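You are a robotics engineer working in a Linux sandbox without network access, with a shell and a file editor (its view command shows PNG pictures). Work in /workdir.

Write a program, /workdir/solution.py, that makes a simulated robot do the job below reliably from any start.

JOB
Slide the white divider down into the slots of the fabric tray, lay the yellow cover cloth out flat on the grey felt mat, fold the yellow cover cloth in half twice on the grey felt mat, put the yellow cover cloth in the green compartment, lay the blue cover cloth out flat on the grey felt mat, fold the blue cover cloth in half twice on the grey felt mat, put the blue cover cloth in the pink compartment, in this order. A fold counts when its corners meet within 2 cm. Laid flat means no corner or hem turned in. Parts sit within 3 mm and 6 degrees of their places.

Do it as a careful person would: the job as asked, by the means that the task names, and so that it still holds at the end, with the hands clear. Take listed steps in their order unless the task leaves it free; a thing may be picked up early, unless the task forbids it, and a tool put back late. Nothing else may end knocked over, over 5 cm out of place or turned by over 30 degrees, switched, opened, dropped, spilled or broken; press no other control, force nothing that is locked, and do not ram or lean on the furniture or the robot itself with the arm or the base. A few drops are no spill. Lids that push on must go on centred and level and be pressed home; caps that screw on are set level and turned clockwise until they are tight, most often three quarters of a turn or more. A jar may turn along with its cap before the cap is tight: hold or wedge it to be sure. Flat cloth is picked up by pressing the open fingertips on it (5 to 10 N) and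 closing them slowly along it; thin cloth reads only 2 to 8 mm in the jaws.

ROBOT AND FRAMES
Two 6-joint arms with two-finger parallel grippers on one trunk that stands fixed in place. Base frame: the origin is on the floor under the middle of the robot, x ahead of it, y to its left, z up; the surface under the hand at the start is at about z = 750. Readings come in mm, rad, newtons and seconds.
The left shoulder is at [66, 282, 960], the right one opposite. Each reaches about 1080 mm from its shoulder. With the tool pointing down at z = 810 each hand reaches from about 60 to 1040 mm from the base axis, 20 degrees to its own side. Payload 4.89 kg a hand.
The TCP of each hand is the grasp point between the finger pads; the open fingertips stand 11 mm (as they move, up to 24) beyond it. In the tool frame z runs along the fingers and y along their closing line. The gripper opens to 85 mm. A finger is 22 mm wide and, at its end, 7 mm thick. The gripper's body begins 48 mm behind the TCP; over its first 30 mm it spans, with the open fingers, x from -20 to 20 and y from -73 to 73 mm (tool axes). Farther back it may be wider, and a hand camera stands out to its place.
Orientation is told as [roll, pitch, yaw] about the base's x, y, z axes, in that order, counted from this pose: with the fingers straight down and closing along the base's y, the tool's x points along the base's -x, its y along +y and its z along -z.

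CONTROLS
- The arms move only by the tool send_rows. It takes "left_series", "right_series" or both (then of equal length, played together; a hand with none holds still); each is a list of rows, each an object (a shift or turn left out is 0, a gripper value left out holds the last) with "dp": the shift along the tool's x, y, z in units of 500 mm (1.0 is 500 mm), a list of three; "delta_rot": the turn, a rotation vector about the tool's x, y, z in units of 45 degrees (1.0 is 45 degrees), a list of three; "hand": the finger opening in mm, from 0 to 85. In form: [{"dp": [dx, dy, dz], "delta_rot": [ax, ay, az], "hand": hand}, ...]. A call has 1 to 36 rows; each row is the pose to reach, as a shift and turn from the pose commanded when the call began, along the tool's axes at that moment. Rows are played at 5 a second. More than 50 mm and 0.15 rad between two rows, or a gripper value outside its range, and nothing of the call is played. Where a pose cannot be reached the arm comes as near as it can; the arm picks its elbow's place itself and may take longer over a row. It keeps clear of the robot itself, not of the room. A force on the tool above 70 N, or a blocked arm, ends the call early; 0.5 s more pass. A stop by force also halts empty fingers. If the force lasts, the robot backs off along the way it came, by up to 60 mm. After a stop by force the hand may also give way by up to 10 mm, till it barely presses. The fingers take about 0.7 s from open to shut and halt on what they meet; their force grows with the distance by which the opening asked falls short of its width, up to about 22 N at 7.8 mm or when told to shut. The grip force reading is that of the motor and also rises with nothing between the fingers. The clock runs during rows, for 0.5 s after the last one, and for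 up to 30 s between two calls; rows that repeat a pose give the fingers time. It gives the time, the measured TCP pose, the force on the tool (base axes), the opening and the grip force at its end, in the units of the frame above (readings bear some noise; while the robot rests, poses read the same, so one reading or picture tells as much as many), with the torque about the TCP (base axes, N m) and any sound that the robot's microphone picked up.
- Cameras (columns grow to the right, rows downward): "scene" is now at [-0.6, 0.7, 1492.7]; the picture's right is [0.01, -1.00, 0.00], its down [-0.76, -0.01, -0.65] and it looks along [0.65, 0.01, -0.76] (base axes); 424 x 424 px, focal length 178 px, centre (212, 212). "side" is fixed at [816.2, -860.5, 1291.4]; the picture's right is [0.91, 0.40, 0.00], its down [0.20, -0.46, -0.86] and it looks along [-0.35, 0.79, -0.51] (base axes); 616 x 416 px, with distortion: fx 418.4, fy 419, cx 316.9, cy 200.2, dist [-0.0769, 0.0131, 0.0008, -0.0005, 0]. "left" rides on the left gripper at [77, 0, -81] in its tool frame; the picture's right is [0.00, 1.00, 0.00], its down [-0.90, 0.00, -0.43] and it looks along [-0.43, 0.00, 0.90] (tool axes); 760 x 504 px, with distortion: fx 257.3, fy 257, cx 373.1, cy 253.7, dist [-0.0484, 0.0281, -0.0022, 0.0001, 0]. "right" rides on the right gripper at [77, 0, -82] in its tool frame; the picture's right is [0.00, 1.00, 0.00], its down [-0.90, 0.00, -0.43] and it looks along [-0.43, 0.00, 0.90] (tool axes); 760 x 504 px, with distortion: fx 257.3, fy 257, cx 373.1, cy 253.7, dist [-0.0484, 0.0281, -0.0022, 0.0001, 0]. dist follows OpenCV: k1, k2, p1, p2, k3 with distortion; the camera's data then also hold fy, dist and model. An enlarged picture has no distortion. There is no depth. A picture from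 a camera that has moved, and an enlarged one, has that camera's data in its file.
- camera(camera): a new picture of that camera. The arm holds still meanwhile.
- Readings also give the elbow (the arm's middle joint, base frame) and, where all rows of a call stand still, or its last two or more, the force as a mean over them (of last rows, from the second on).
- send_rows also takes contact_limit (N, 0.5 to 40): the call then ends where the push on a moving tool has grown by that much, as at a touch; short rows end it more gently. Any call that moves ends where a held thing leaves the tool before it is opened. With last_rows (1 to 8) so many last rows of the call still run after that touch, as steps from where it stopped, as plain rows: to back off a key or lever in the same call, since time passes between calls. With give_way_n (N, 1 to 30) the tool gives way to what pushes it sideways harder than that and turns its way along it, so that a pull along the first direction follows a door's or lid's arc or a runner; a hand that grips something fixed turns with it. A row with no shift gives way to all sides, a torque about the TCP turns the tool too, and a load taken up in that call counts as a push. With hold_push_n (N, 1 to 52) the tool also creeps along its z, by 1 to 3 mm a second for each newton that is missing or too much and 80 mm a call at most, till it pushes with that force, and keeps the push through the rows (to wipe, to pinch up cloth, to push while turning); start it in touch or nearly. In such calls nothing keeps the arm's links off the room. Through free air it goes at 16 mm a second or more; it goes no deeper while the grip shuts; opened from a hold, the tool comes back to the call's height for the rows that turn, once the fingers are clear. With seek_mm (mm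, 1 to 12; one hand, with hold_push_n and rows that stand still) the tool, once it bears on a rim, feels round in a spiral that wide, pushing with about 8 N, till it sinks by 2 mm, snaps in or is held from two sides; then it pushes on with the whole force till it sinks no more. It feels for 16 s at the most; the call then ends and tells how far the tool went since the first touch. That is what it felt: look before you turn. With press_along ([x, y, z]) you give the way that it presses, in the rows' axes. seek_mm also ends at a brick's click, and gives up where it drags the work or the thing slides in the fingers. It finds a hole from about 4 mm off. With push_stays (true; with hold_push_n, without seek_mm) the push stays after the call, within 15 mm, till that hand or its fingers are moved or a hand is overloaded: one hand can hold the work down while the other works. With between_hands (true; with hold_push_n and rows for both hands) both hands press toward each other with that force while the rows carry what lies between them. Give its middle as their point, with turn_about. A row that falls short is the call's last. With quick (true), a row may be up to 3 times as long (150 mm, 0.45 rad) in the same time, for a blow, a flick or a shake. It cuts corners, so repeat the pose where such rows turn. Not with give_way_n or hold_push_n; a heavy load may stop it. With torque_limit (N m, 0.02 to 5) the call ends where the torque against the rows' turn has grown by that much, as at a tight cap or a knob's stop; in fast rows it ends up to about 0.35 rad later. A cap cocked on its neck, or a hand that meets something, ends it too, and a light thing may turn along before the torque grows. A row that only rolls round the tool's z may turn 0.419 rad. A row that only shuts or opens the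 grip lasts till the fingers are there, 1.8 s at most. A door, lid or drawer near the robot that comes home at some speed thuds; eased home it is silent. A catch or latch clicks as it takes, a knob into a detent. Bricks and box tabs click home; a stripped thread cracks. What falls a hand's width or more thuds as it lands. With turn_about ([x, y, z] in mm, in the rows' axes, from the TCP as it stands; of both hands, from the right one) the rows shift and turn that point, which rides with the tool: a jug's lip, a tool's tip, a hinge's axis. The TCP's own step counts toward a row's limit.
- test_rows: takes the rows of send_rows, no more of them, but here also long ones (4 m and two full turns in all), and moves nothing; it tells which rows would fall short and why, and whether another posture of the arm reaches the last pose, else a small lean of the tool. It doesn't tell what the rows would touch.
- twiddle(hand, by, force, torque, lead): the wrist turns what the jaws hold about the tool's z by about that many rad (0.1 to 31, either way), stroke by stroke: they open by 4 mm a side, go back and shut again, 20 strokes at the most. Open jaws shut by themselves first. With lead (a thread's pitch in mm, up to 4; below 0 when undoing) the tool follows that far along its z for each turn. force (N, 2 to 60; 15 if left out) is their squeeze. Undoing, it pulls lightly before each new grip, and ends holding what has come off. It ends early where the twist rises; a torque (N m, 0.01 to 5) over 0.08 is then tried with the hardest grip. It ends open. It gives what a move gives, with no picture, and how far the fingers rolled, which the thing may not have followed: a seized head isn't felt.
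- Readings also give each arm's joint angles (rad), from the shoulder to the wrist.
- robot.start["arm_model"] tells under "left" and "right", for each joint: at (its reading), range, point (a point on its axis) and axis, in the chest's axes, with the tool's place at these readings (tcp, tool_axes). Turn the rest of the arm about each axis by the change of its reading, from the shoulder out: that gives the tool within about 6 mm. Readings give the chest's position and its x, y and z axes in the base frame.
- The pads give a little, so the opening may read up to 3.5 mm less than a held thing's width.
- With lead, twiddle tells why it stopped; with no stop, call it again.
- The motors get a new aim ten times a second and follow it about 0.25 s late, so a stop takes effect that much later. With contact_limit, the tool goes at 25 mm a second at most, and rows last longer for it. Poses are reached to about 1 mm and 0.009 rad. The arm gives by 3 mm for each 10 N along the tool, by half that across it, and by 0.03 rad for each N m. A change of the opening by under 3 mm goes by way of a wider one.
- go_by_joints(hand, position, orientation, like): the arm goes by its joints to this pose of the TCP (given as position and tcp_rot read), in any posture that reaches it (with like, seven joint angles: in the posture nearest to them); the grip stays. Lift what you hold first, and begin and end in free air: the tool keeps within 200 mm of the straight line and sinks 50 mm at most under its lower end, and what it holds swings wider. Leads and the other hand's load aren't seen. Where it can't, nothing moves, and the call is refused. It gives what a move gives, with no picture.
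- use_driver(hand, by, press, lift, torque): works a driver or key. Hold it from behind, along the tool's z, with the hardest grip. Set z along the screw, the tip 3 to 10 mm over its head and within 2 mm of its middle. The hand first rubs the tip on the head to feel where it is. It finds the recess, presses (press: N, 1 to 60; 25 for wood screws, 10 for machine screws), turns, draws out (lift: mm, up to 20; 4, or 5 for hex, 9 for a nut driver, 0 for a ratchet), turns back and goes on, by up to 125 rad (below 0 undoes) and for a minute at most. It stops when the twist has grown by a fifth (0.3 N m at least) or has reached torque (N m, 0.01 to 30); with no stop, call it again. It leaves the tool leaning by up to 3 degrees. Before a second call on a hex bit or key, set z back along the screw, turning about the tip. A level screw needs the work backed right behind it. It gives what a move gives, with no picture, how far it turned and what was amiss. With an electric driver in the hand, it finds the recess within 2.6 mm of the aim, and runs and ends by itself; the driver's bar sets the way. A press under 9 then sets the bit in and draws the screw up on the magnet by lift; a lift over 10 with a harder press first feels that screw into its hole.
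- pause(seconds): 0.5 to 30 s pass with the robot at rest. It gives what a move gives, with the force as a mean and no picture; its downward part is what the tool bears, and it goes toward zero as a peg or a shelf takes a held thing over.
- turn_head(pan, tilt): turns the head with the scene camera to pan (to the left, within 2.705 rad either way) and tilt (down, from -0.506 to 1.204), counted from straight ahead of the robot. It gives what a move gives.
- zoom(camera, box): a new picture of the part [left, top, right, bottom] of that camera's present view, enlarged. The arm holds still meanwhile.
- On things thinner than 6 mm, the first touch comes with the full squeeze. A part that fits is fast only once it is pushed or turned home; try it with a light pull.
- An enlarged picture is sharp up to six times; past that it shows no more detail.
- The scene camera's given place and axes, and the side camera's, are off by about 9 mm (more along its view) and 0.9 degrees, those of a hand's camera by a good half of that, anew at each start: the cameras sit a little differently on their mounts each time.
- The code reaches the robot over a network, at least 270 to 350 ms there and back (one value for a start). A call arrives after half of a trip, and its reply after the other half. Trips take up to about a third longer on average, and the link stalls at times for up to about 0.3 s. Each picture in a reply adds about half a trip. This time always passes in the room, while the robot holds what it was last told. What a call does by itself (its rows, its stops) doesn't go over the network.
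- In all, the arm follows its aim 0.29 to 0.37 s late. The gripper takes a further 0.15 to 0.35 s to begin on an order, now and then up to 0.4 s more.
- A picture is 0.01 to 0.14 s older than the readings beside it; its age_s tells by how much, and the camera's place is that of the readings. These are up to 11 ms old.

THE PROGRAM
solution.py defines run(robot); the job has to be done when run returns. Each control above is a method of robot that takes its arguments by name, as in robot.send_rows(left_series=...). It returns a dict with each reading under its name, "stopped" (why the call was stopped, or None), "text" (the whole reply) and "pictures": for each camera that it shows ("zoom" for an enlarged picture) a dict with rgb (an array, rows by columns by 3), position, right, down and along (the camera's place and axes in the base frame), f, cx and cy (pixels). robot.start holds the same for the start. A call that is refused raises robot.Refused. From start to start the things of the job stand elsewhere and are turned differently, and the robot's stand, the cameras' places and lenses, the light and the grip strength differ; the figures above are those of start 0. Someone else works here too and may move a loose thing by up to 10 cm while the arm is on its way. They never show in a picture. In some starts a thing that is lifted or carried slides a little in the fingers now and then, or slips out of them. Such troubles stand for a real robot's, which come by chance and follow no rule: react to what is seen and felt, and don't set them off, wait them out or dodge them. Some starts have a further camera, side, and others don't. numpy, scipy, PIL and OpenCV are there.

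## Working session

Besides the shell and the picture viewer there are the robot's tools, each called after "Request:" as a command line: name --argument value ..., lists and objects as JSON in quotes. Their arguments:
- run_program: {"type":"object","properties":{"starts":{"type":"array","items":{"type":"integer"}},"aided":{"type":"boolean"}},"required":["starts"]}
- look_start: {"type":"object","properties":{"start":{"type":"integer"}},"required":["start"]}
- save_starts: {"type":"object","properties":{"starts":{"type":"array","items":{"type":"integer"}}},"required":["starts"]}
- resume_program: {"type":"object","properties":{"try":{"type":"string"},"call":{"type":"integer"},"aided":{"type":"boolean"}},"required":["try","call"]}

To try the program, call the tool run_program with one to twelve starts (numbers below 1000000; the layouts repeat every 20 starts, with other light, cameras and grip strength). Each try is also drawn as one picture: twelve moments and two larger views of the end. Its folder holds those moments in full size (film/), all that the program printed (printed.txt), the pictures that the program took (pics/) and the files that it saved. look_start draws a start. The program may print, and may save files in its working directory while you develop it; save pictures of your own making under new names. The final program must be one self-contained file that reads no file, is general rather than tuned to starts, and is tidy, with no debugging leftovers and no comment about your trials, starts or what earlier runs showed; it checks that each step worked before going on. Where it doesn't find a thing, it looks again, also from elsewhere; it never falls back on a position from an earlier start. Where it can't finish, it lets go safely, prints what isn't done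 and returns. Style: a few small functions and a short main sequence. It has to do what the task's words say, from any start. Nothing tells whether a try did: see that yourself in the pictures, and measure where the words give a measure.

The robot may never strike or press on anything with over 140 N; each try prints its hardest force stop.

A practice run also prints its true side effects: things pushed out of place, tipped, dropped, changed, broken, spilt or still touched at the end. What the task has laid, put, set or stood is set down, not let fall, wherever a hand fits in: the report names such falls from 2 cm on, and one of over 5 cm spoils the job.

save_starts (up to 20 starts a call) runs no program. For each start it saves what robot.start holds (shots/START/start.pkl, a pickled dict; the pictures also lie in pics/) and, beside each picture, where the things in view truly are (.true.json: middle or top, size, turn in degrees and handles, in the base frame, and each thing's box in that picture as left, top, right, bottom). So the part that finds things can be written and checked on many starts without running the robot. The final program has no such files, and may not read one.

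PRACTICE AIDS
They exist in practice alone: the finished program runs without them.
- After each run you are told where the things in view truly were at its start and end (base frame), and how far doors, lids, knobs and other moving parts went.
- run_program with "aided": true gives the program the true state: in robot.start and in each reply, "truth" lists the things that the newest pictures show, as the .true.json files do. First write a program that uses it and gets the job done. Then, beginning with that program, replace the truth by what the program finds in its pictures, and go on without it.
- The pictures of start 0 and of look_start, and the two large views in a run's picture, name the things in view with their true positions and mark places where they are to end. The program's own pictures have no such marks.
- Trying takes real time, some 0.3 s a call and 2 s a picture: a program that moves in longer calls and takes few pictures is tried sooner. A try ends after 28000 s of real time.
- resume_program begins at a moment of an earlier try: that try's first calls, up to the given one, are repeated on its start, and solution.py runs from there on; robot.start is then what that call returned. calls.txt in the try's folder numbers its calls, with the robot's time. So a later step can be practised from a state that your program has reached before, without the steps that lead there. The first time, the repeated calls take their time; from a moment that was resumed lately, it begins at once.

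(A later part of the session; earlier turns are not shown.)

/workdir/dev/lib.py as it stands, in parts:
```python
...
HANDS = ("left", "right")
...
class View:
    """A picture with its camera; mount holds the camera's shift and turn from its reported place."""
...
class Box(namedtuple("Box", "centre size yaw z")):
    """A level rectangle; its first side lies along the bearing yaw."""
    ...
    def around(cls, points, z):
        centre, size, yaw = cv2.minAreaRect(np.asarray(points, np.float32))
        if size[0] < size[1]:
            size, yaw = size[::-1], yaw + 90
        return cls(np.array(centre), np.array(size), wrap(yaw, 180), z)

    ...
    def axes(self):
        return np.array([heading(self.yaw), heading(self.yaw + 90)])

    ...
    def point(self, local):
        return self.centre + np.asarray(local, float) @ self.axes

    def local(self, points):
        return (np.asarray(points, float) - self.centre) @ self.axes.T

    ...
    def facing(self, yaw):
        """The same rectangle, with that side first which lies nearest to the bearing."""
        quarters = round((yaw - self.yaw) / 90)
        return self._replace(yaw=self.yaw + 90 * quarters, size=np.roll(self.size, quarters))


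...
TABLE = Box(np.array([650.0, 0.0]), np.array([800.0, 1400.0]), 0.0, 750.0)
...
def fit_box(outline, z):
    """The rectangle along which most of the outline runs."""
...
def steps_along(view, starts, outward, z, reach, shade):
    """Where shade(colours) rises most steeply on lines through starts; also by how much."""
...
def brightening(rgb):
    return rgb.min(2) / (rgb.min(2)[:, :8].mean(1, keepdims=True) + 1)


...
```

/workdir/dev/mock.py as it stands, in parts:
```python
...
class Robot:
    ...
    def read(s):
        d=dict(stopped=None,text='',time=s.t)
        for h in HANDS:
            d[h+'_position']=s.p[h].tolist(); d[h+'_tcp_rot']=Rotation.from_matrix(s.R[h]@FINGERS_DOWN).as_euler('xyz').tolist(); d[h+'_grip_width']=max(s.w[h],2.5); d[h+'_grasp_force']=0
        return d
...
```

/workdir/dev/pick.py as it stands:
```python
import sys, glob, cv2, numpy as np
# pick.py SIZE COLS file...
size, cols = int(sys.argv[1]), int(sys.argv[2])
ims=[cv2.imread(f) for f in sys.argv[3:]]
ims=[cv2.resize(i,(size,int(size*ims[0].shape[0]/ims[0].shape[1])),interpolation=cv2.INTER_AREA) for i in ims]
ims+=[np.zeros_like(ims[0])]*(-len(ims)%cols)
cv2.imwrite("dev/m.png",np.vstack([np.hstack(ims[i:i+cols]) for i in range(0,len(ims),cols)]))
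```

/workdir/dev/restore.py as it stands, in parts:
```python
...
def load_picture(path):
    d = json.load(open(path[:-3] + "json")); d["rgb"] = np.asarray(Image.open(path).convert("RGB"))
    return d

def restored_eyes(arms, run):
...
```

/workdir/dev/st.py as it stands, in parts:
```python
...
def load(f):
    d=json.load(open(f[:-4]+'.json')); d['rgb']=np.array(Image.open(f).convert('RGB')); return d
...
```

View /workdir/dev/m.png

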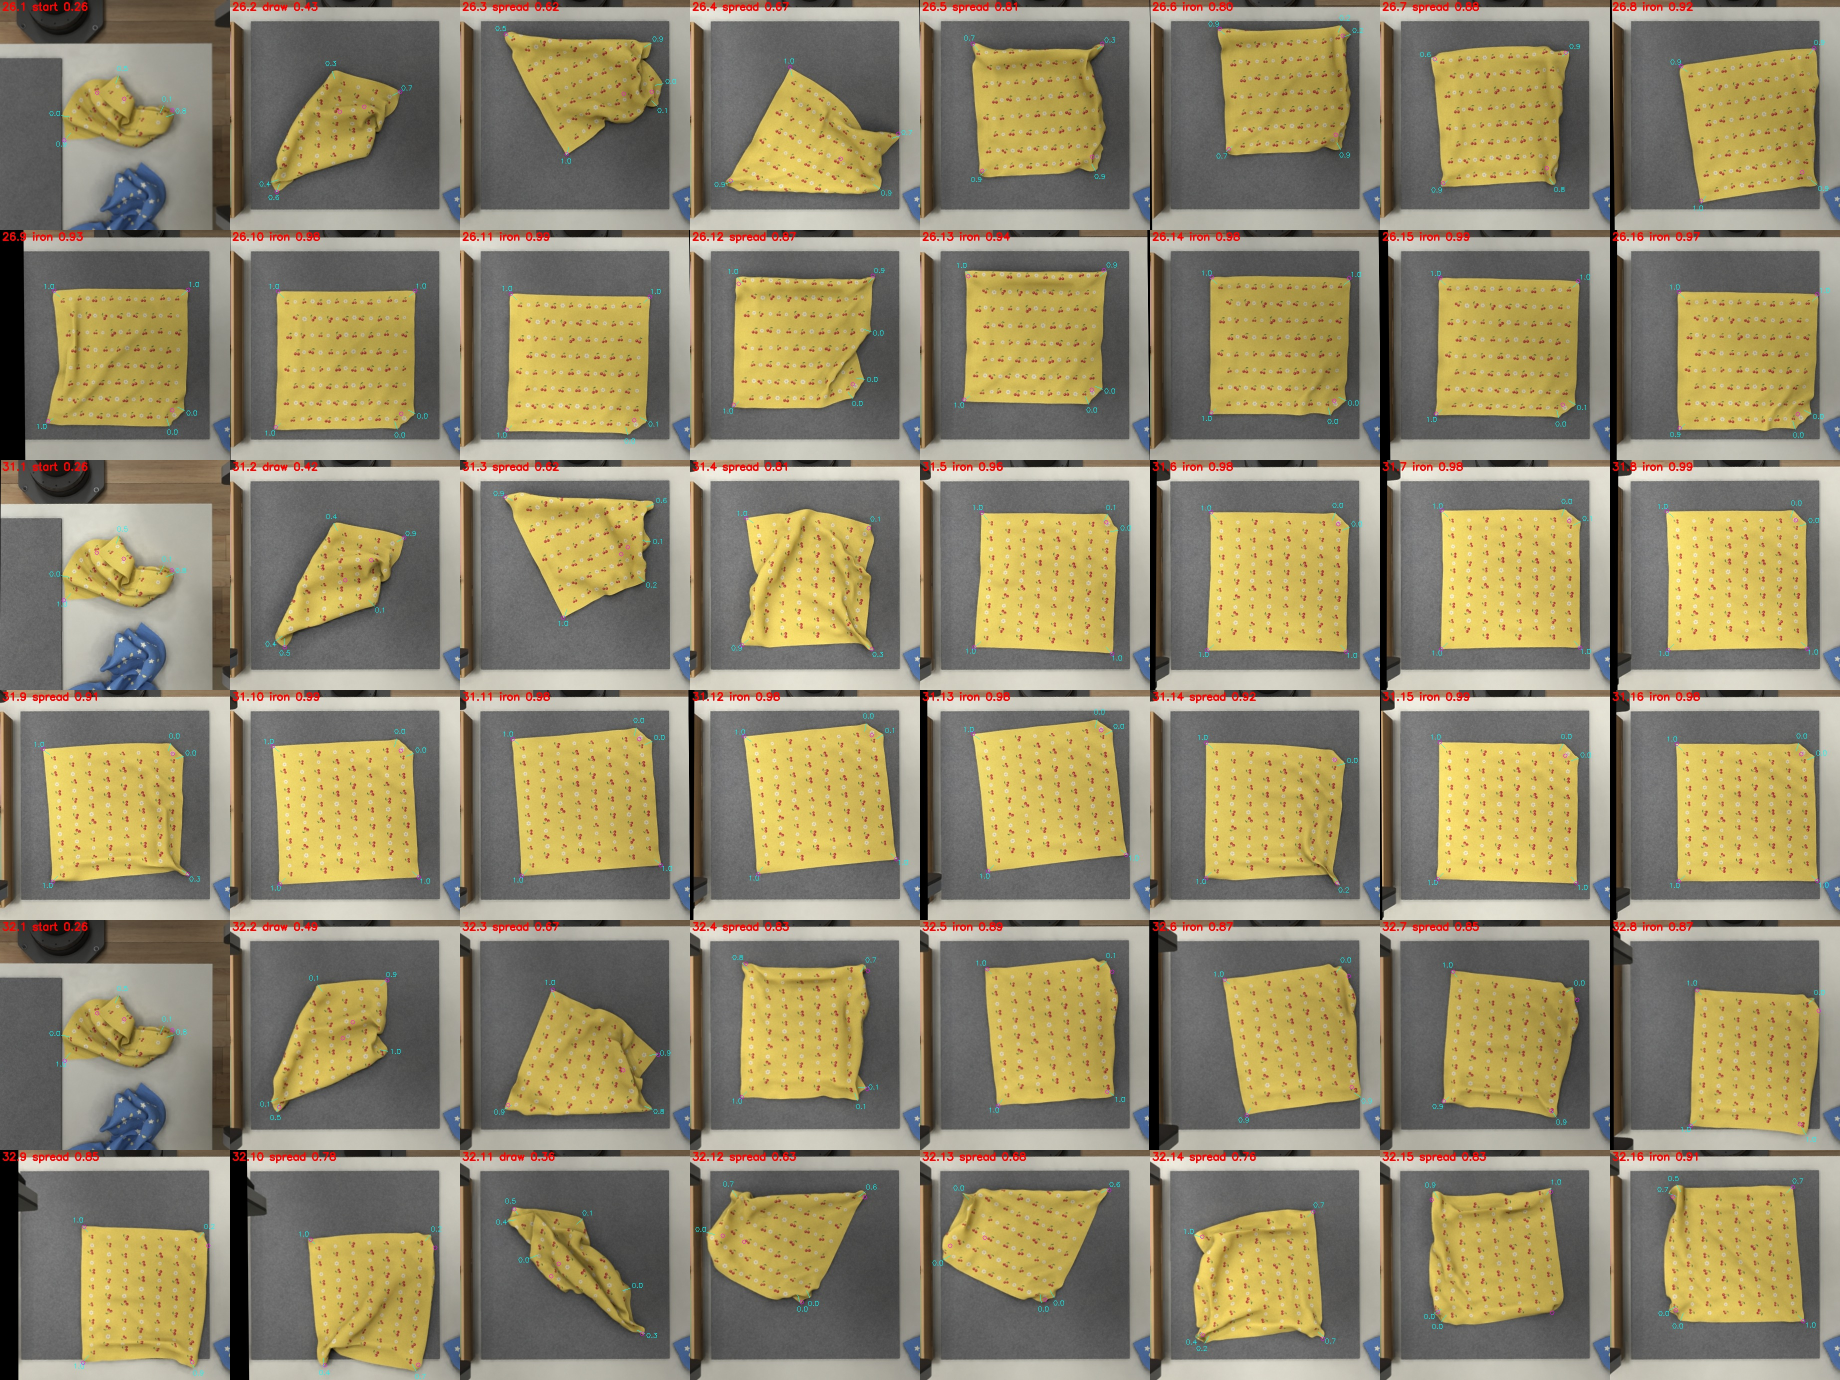

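```bash
cd /workdir; for s in 24 25 26 27 29 32 35; do grep -B1 -A3 "FLAT" runs/093_start$s/log.txt | grep "SEEN" | cut -c1-220 | sed "s/^/$s /"; done; cat dev/te.py; cat > dev/te2.py <<'EOF'
import sys; sys.path.insert(0,'dev')
from lib import *
import glob, json, pickle, os
from PIL import Image
exec(open('dev/restore.py').read().split('def snap')[0])
def find_brink(view, mat):
    way = -mat.axes[0]
    starts = mat.point(np.c_[np.full(21, -mat.size[0] / 2 - 66), np.linspace(-170, 170, 21)])
    out=[]
    for reach, shade in ((60, first_change), (5, lambda rgb: -brightening(rgb))):
        found, r = steps_along(view, starts, way, TABLE.z, reach, shade)
        starts = starts + way * np.median((found - starts.mean(0)) @ way)
        out.append((round(starts[:,0].mean(),1), round(np.std(found[:,0]),1), len(found), round(np.median(r),3)))
    return out
for d in sorted(glob.glob('runs/093_start*')):
    e = restored_eyes(None, d[5:])
    for h in HANDS:
        f = sorted(glob.glob(f"{d}/pics/*_{h}.png"))[5]
        print(d[9:], h[0], e.mat.centre.round(1), round(e.mat.z,1), [tuple(map(float,t)) for t in find_brink(View(load_picture(f), e.mounts[h], e.gains[h]), e.mat)])
EOF
python3 dev/te2.py
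```

```text
24   454 #173 SEEN v11 yellow after iron A=0.99 sh[3,3,1,6] [275,280,277,268] | open 1.0 top 763 err[2,2,7,6] z[1,1,3,1]
24   492 #186 SEEN v12 yellow after fold1 A=0.51 box[282,140] around[286,144] short[4,7,0,0] dent-5 | open 0.52 top 772 GAPS [7,24]
24   902 #339 SEEN v25 blue after iron A=1.00 sh[1,1,1,3] [278,276,277,281] | open 1.0 top 765 err[1,1,3,7] z[1,2,5,11]
24   941 #352 SEEN v26 blue after fold1 A=0.51 box[278,140] around[281,143] short[4,3,1,0] dent-5 | open 0.52 top 769 GAPS [7,14]
25   299 #117 SEEN v6 yellow after iron A=0.99 sh[0,4,2,4] [279,272,275,276] | open 1.0 top 768 err[4,4,2,5] z[14,1,1,1]
25   338 #130 SEEN v7 yellow after fold1 A=0.51 box[277,140] around[282,143] short[5,6,0,0] dent-5 | open 0.52 top 773 GAPS [4,11]
25   711 #267 SEEN v18 blue after iron A=0.98 sh[3,2,2,0] [277,280,274,263] | open 1.0 top 769 err[3,0,11,2] z[1,1,1,4]
25   749 #280 SEEN v19 blue after fold1 A=0.53 box[280,146] around[286,152] short[10,9,1,0] dent-9 | open 0.54 top 769 GAPS [10,31]
26  1123 #424 SEEN v30 yellow after iron A=1.00 sh[2,4,1,6] [274,278,277,275] | open 0.99 top 765 err[5,3,2,8] z[9,1,5,1]
26  1161 #437 SEEN v31 yellow after fold1 A=0.51 box[279,140] around[284,142] short[5,1,0,0] dent-4 | open 0.53 top 766 GAPS [5,19]
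27  1071 #389 SEEN v26 yellow after iron A=0.99 sh[3,2,3,6] [273,279,280,272] | open 0.99 top 766 err[4,1,5,20] z[9,1,6,1]
27  1110 #402 SEEN v27 yellow after fold1 A=0.51 box[279,141] around[282,143] short[3,5,2,1] dent-4 | open 0.52 top 772 GAPS [5,14]
29   283 #115 SEEN v6 yellow after iron A=0.99 sh[1,6,2,3] [276,273,276,278] | open 1.0 top 762 err[1,6,3,4] z[5,1,2,1]
29   321 #127 SEEN v7 yellow after fold1 A=0.50 box[278,139] around[281,143] short[5,2,1,0] dent-3 | open 0.53 top 767 GAPS [4,7]
29   566 #219 SEEN v15 blue after spread A=0.96 sh[7,2,1,1] [265,276,276,271] | open 0.97 top 771 err[17,1,3,1] z[1,1,14,6]
29   604 #232 SEEN v16 blue after fold1 A=0.50 box[276,139] around[282,142] short[1,3,2,0] dent-5 | open 0.52 top 769 GAPS [5,11]
32  1316 #483 SEEN v35 yellow after iron A=0.97 sh[4,2,6,1] [276,274,264,277] | open 0.98 top 769 err[10,5,14,6] z[15,7,4,11]
35   422 #161 SEEN v10 yellow after iron A=0.97 sh[7,2,2,2] [276,272,266,276] | open 0.98 top 770 err[10,9,2,6] z[1,3,1,7]
35   462 #175 SEEN v11 yellow after fold1 A=0.51 box[278,140] around[281,143] short[3,11,0,1] dent-8 | open 0.52 top 769 GAPS [6,8]
import sys; sys.path.insert(0,'/workdir/dev')
from lib import *
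import os,pickle,json
_S={}
exec(open('/workdir/dev/restore.py').read())
ims=[]
for run in ('093_start29','093_start25','093_start31','093_start24'):
    eyes=restored_eyes(None,run)
    fs=sorted(glob.glob(f'/workdir/runs/{run}/pics/*_left.png'))[1:6]
    for f in fs[1:5:3]:
        v=View(load_picture(f),eyes.mounts['left'],eyes.gains['left'])
        p=Plan(v,Box(np.array([430.,-15]),np.array([160.,440]),0,750),0.6)
        prof=np.median(p.val[:,200:530],1); x=p.grid[:,0,0]; g=np.gradient(gaussian_filter1d(prof,1.5))
        print(run,f[-12:],v.pos.round(),'rise',x[g.argmax()].round(1),'fall',x[g.argmin()].round(1))
        ims.append(np.clip(p.rgb,0,255).astype(np.uint8)[...,::-1])
cv2.imwrite('/workdir/dev/m.png',np.vstack([np.hstack(ims[i:i+2]) for i in range(0,8,2)]))
start24 l [624.5 -15.3] 752.7 [(406.3, 0.4, 21.0, 0.023000000044703484), (405.5, 0.3, 21.0, 0.03099999949336052)]
start24 r [624.5 -15.3] 752.7 [(405.4, 0.3, 21.0, 0.02500000037252903), (405.1, 0.2, 21.0, 0.04399999976158142)]
start25 l [624. -15.] 752.8 [(405.2, 0.7, 21.0, 0.024000000208616257), (404.6, 0.7, 21.0, 0.032999999821186066)]
start25 r [624. -15.] 752.8 [(404.7, 0.3, 21.0, 0.02500000037252903), (404.6, 0.2, 21.0, 0.03999999910593033)]
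start26 l [625.6 -15.4] 752.1 [(405.1, 0.3, 21.0, 0.023000000044703484), (404.8, 0.3, 21.0, 0.03099999949336052)]
start26 r [625.6 -15.4] 752.1 [(406.9, 0.2, 21.0, 0.02500000037252903), (406.7, 0.2, 21.0, 0.03999999910593033)]
start27 l [624.4 -14.5] 753.1 [(405.5, 0.3, 21.0, 0.026000000536441803), (405.3, 0.3, 21.0, 0.04899999871850014)]
start27 r [624.4 -14.5] 753.1 [(405.0, 0.2, 21.0, 0.02500000037252903), (404.7, 0.3, 21.0, 0.04500000178813934)]
start28 l [625.2 -14.8] 752.2 [(406.0, 0.3, 21.0, 0.02500000037252903), (405.7, 0.3, 21.0, 0.041999999433755875)]
start28 r [625.2 -14.8] 752.2 [(405.9, 0.2, 21.0, 0.023000000044703484), (405.7, 0.4, 21.0, 0.029999999329447746)]
start29 l [625.2 -14.2] 753.3 [(406.4, 0.2, 21.0, 0.026000000536441803), (405.9, 0.3, 21.0, 0.050999999046325684)]
start29 r [625.2 -14.2] 753.3 [(406.1, 0.5, 21.0, 0.026000000536441803), (405.8, 0.6, 21.0, 0.050999999046325684)]
start30 l [624.8 -14.7] 752.6 [(406.4, 0.4, 21.0, 0.026000000536441803), (405.9, 0.5, 21.0, 0.054999999701976776)]
start30 r [624.8 -14.7] 752.6 [(405.7, 0.3, 21.0, 0.024000000208616257), (405.5, 0.5, 21.0, 0.04100000113248825)]
start31 l [625.3 -15.1] 752.7 [(405.2, 0.4, 21.0, 0.024000000208616257), (405.0, 0.3, 21.0, 0.035999998450279236)]
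start31 r [625.3 -15.1] 752.7 [(405.7, 0.3, 21.0, 0.024000000208616257), (405.8, 0.5, 21.0, 0.03500000014901161)]
start32 l [624.6 -15.9] 752.3 [(403.9, 0.4, 21.0, 0.02500000037252903), (403.5, 0.3, 21.0, 0.039000000804662704)]
start32 r [624.6 -15.9] 752.3 [(405.4, 0.3, 21.0, 0.024000000208616257), (405.2, 0.5, 21.0, 0.03700000047683716)]
start33 l [625.  -15.6] 752.8 [(404.5, 0.7, 21.0, 0.023000000044703484), (404.1, 0.6, 21.0, 0.03200000151991844)]
start33 r [625.  -15.6] 752.8 [(405.5, 0.4, 21.0, 0.023000000044703484), (405.2, 0.3, 21.0, 0.03200000151991844)]
start34 l [624.3 -15.7] 752.1 [(405.6, 0.4, 21.0, 0.02500000037252903), (405.4, 0.3, 21.0, 0.04600000008940697)]
start34 r [624.3 -15.7] 752.1 [(404.7, 0.5, 21.0, 0.02199999988079071), (404.8, 0.2, 21.0, 0.02800000086426735)]
start35 l [625.6 -15.3] 752.2 [(406.5, 0.4, 21.0, 0.02500000037252903), (406.4, 0.4, 21.0, 0.04699999839067459)]
start35 r [625.6 -15.3] 752.2 [(406.7, 0.5, 21.0, 0.024000000208616257), (406.5, 0.3, 21.0, 0.039000000804662704)]
```

```bash
cd /workdir; cat > dev/f1s.py <<'EOF'
import sys; sys.path.insert(0,'dev')
from lib import *
import glob, pickle
fs=[]
for f in sorted(glob.glob(f'runs/{sys.argv[1]}_start*/v*.pkl')):
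    d=pickle.load(open(f,'rb'))
    if d['step']!='fold1' or d['tc'] is None: continue
    o,tc=d['o'],d['tc']; b=fit_box(o,0).facing(0)
    loc=np.c_[b.local(tc[:,:2]),tc[:,2]-754]; loc=loc[np.lexsort((loc[:,2],loc[:,0]>0))]
    print(f[5:-4], b.size.round(), Box.around(o,0).size.round(), round(b.yaw,1), loc.round().astype(int).tolist()); fs.append(f[:-3]+'jpg')
import os; os.system('python3 dev/pick.py 400 5 '+' '.join(fs))
EOF
python3 dev/f1s.py 093; grep -h "after fold1" runs/09[4-9]*/log.txt runs/10*/log.txt | cut -c1-160
```

```text
093_start24/v12 [282. 140.] [286. 144.] 0.4 [[-135, 69, 2], [-142, 46, 6], [139, 68, 3], [132, 67, 3]]
093_start24/v26 [278. 140.] [281. 143.] 0.5 [[-138, 63, 1], [-136, 70, 2], [140, 65, 1], [136, 65, 14]]
093_start25/v07 [277. 140.] [282. 143.] 0.4 [[-135, 66, 1], [-136, 62, 1], [140, 61, 9], [137, 64, 19]]
093_start25/v19 [280. 146.] [286. 152.] -0.6 [[-128, 74, 1], [-142, 46, 3], [143, 64, 1], [136, 57, 2]]
093_start26/v31 [279. 140.] [284. 142.] 0.2 [[-127, 55, 8], [-139, 70, 12], [137, 66, 1], [134, 67, 5]]
093_start27/v27 [279. 141.] [282. 143.] 0.0 [[-134, 66, 15], [-133, 52, 15], [140, 68, 1], [141, 63, 1]]
093_start29/v07 [278. 139.] [281. 143.] 0.4 [[-137, 61, 4], [-138, 68, 5], [141, 61, 1], [138, 64, 2]]
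093_start29/v16 [276. 139.] [282. 142.] -0.0 [[-135, 68, 1], [-138, 64, 1], [142, 58, 1], [138, 67, 6]]
093_start35/v11 [278. 140.] [281. 143.] -0.4 [[-130, 58, 5], [-137, 60, 9], [137, 66, 4], [134, 71, 6]]
  412 #61 SEEN v11 yellow after fold1 A=0.56 box[282,161] around[305,170] short[16,29,5,6] dent-23 | open 0.59 top 774 GAPS [45,77]
  354 #13 SEEN v1 yellow after fold1 A=0.48 box[269,138] around[275,141] short[4,1,2,1] dent-3 | open 0.51 top 765 GAPS [3,9]
  354 #13 SEEN v1 yellow after fold1 A=0.48 box[269,138] around[275,141] short[4,2,1,1] dent-3 | open 0.51 top 765 GAPS [3,9]
  354 #13 SEEN v1 yellow after fold1 A=0.50 box[275,138] around[280,142] short[3,1,2,1] dent-3 | open 0.52 top 765 GAPS [2,6]
```

View /workdir/dev/m.png

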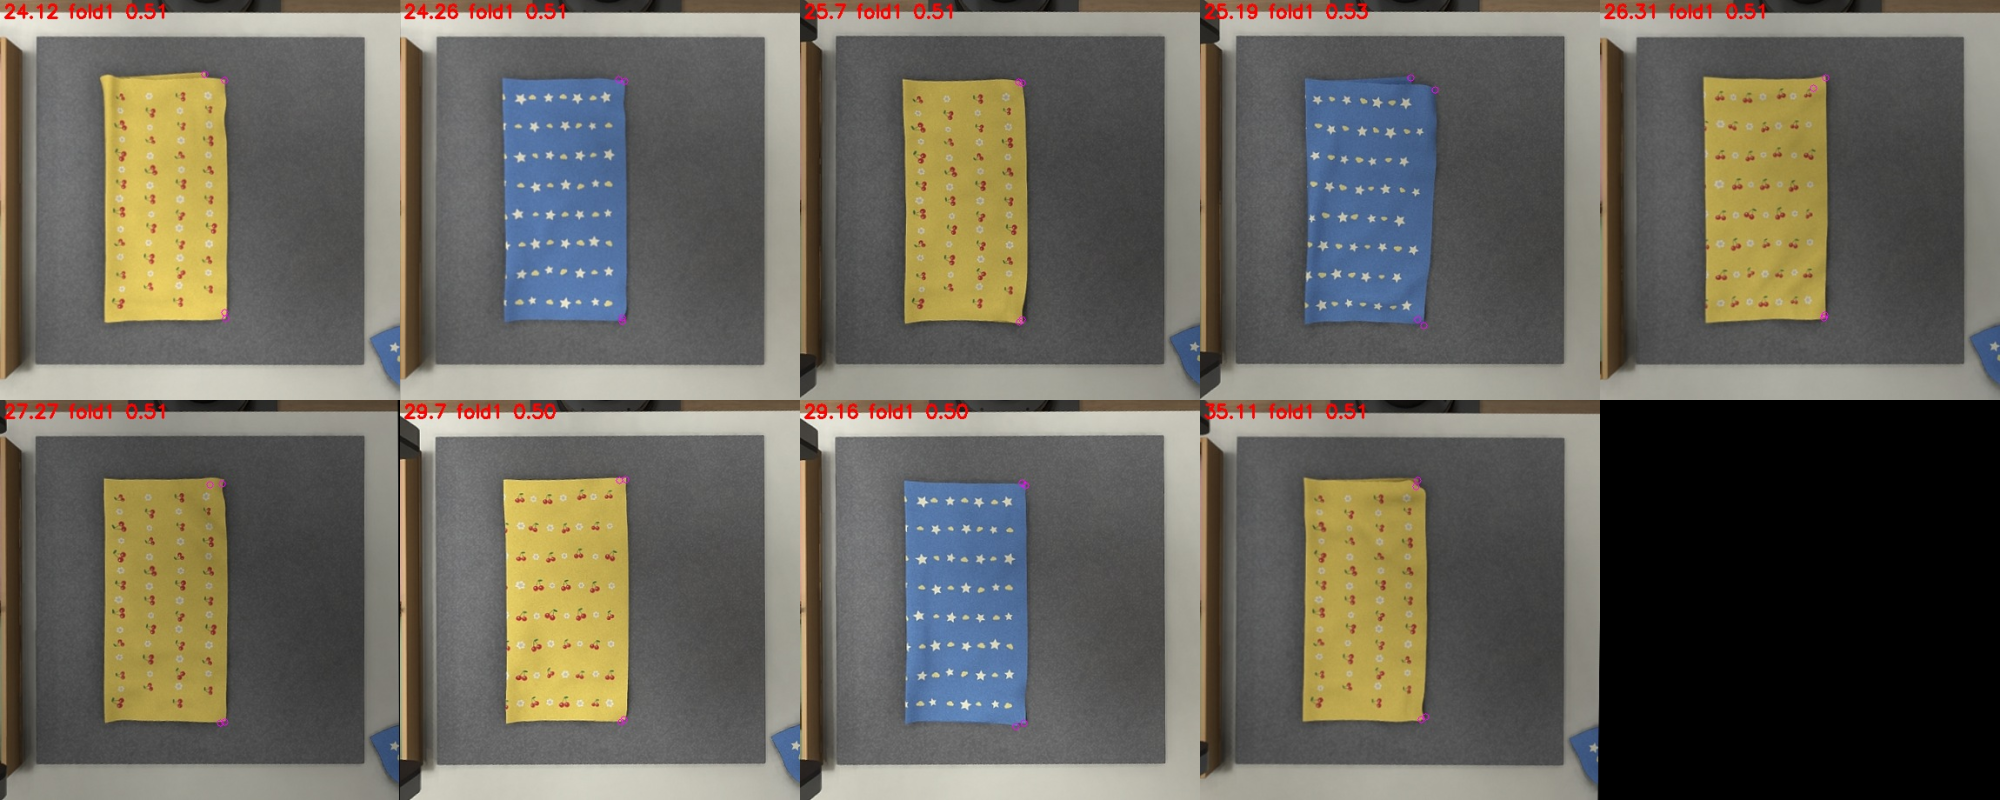

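```bash
cd /workdir; ls runs/116_start29 runs/116_start29/film; python3 dev/pick.py 460 4 runs/116_start29/v0*.jpg runs/117_start29/v0*.jpg
```

```text
runs/116_start29:
calls.txt
film
film.png
log.txt
pics
printed.txt
solution.py
v01.jpg
v02.jpg
v03.jpg
v03.pkl

runs/116_start29/film:
00_396s.png
01_396s.png
02_417s.png
03_417s.png
04_417s.png
05_417s.png
06_444s.png
07_444s.png
08_444s.png
09_444s.png
10_461s.png
11_461s.png
```

View /workdir/dev/m.png

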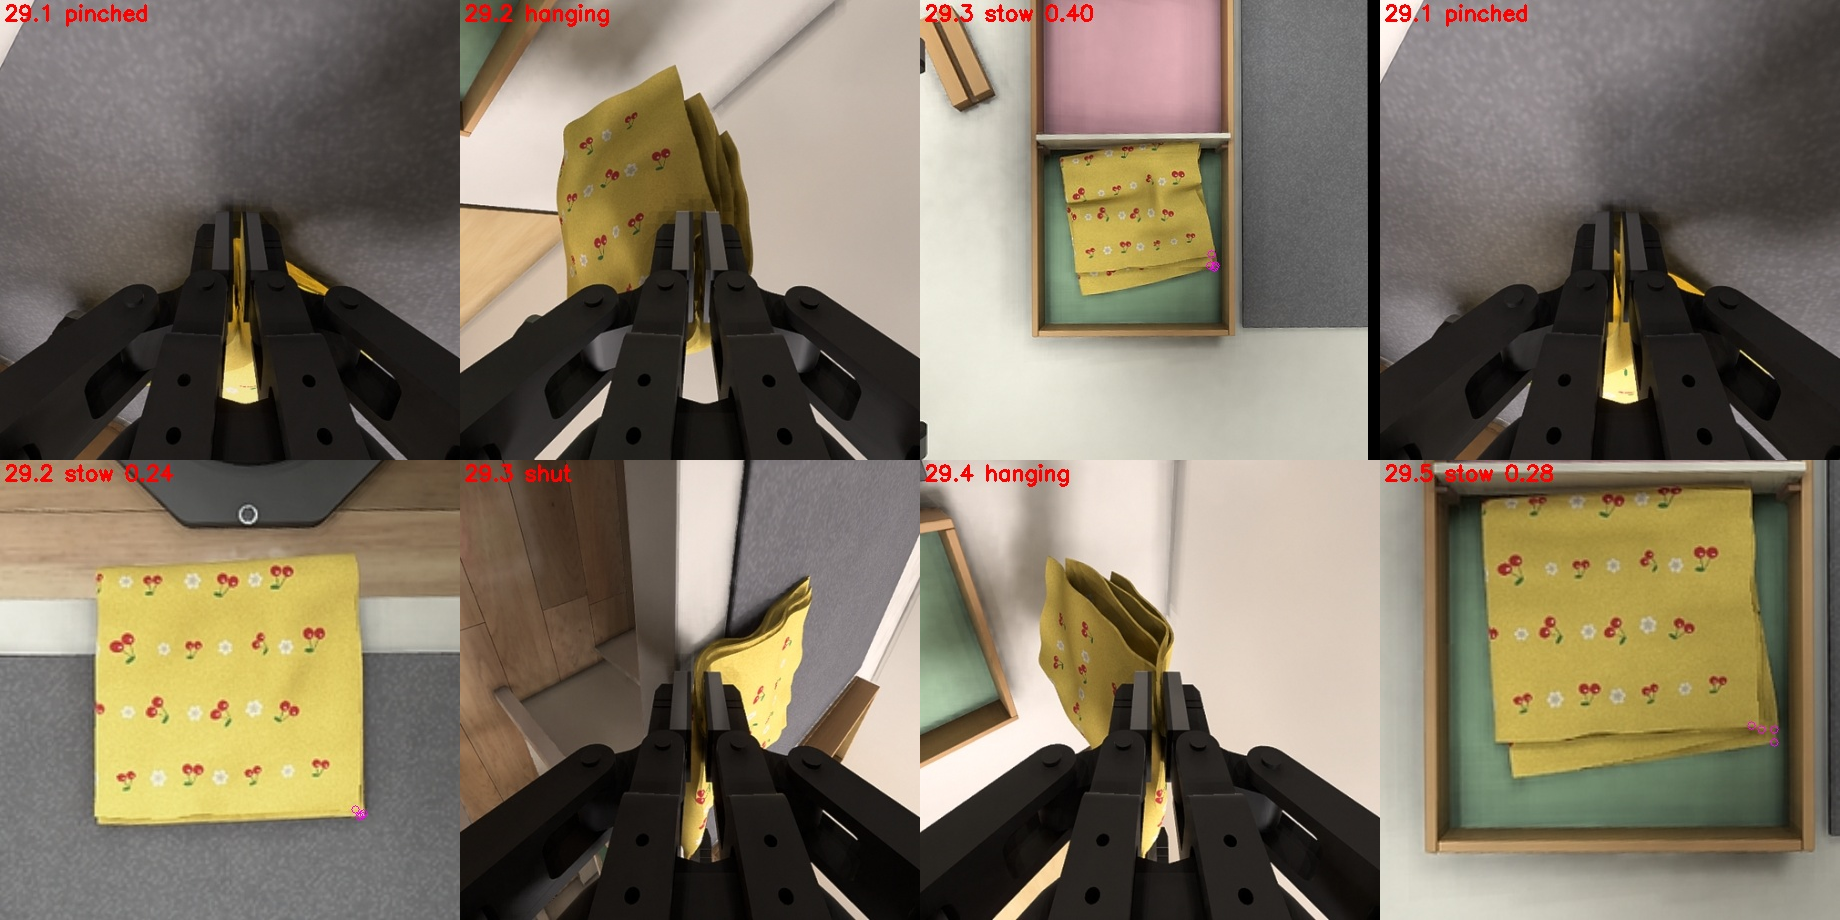

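View /workdir/runs/116_start29/film.png

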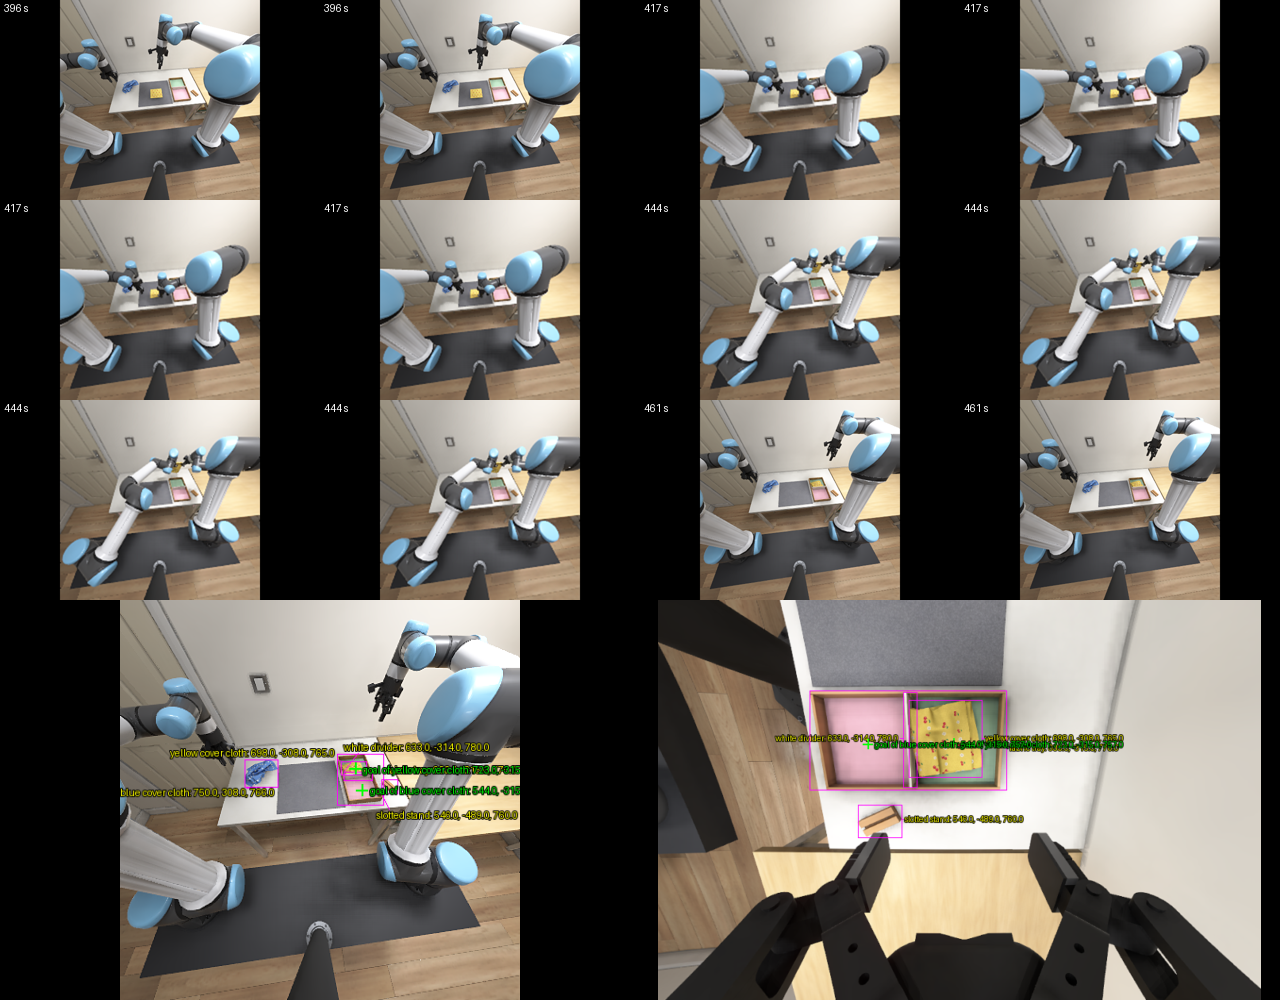

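```bash
cd /workdir; for s in 28 30 33; do echo == $s; cat runs/093_start$s/log.txt | cut -c1-260; ls runs/093_start$s/film | tail -3; ls runs/093_start$s/pics | tail -6; sed -n 28,45p runs/093_start$s/calls.txt | tr '\n' ';'; done; python3 - <<'EOF'
import cv2, numpy as np
ims=[cv2.imread(f'/workdir/runs/093_start{s}/film.png') for s in (28,30,33)]
ims=[i[600:1000,640:1280] for i in ims]
cv2.imwrite('/workdir/dev/m.png',np.hstack(ims))
EOF
```

```text
== 28
   48 #24 TRAY [633.0,-314.9] 0.18 mat [625.2,-14.8] 752.2 true [633.0, -315.0, 770.0]
   55 #28 STAND [728.0,-492.2] -39.1 [90.9,39.6] true [[727.0, -492.0, 779.0], -39.0]
   72 #34 !! stopped in row 14 (right hand): the held thing left the tool; the commanded pose is now the measured one w=0.0,0.1
   72 #34 GIVEUP ^^^^^^^^^^^^^^^^^^^^^^^^^^^^^^^^^^^^^^^^^^^^^^^^^^^^^^ |   File "solution.py", line 201, in move |     return self.play({hand: path + path[-1:] * rest for hand, path in paths.items()}, **options) |            ~~~~~~~~~^^^^^^^^^^^^^^^^^^^^^^^^^
   81 #37 END
09_72s.png
10_81s.png
11_81s.png
030_zoom.json
030_zoom.png
033_right.json
033_right.png
035_zoom.json
035_zoom.png
28 55.8 s zoom;29 59.1 s send_rows;30 60.4 s send_rows;31 63.4 s send_rows;32 66.1 s send_rows;33 68.1 s send_rows;34 72.3 s send_rows;35 74.5 s send_rows;36 76.8 s send_rows;37 80.9 s send_rows;== 30
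   47 #24 TRAY [632.5,-314.8] 0.18 mat [624.8,-14.7] 752.6 true [633.0, -315.0, 770.0]
   53 #28 STAND [627.7,-497.1] 21.8 [90.0,39.7] true [[629.0, -497.0, 779.0], 21.0]
   70 #33 !! stopped in row 17 (right hand): the held thing left the tool; the commanded pose is now the measured one w=0.0,0.2
   70 #33 GIVEUP ^^^^^^^^^^^^^^^^^^^^^^^^^^^^^^^^^^^^^^^^^^^^^^^^^^^^^^ |   File "solution.py", line 201, in move |     return self.play({hand: path + path[-1:] * rest for hand, path in paths.items()}, **options) |            ~~~~~~~~~^^^^^^^^^^^^^^^^^^^^^^^^^
   78 #36 END
09_70s.png
10_78s.png
11_79s.png
030_zoom.json
030_zoom.png
033_right.json
033_right.png
035_zoom.json
035_zoom.png
28 53.6 s zoom;29 58.4 s send_rows;30 61.4 s send_rows;31 63.8 s send_rows;32 65.8 s send_rows;33 70.1 s send_rows;34 72.5 s send_rows;35 74.6 s send_rows;36 78.4 s send_rows;== 33
   45 #24 TRAY [633.4,-315.5] -0.13 mat [625.0,-15.6] 752.8 true [633.0, -315.0, 770.0]
   51 #28 STAND [579.7,-469.3] 2.5 [88.6,39.7] true [[580.0, -469.0, 779.0], 2.0]
   67 #34 OFFSET [0.0,0.1] w 4.7
  113 #63 SLID False [0.6,3.5,46.2] [0.4, 0.0, -0.5]
  115 #65 OFFSET [-0.0,-1.1] w 5.0
  161 #92 SLID False [-0.5,4.6,45.9] [-0.6, -0.6, -0.3]
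  162 #94 OFFSET [-0.0,-3.0] w 5.0
  187 #109 SLID True [2.4,-0.7,14.2] [0.0, -0.3, 1.3]
  194 #113 TRAY [633.7,-321.8] -0.8 mat [625.0,-15.6] 752.8 true [633.0, -321.0, 770.0]
  201 #117 HOME False
  201 #117 GIVEUP Traceback (most recent call last): |   File "solution.py", line 1235, in run |     tray = fit_divider(arms, eyes) |   File "solution.py", line 648, in fit_divider |     raise Failed("the divider did not go down into the slots") | <run_path>.F
  209 #120 END
09_161s.png
10_179s.png
11_209s.png
082_zoom.json
082_zoom.png
117_zoom.json
117_zoom.png
139_zoom.json
139_zoom.png
28 51.5 s zoom;29 55.6 s send_rows;30 58.4 s send_rows;31 60.7 s send_rows;32 62.6 s send_rows;33 66.8 s send_rows;34 67.1 s zoom;35 68.5 s send_rows;36 69.6 s send_rows;37 71.7 s send_rows;38 73.0 s send_rows;39 74.1 s send_rows;40 75.1 s send_rows;41 76.2 s send_rows;42 79.1 s send_rows;43 80.8 s send_rows;44 81.8 s send_rows;45 82.9 s send_rows;
```

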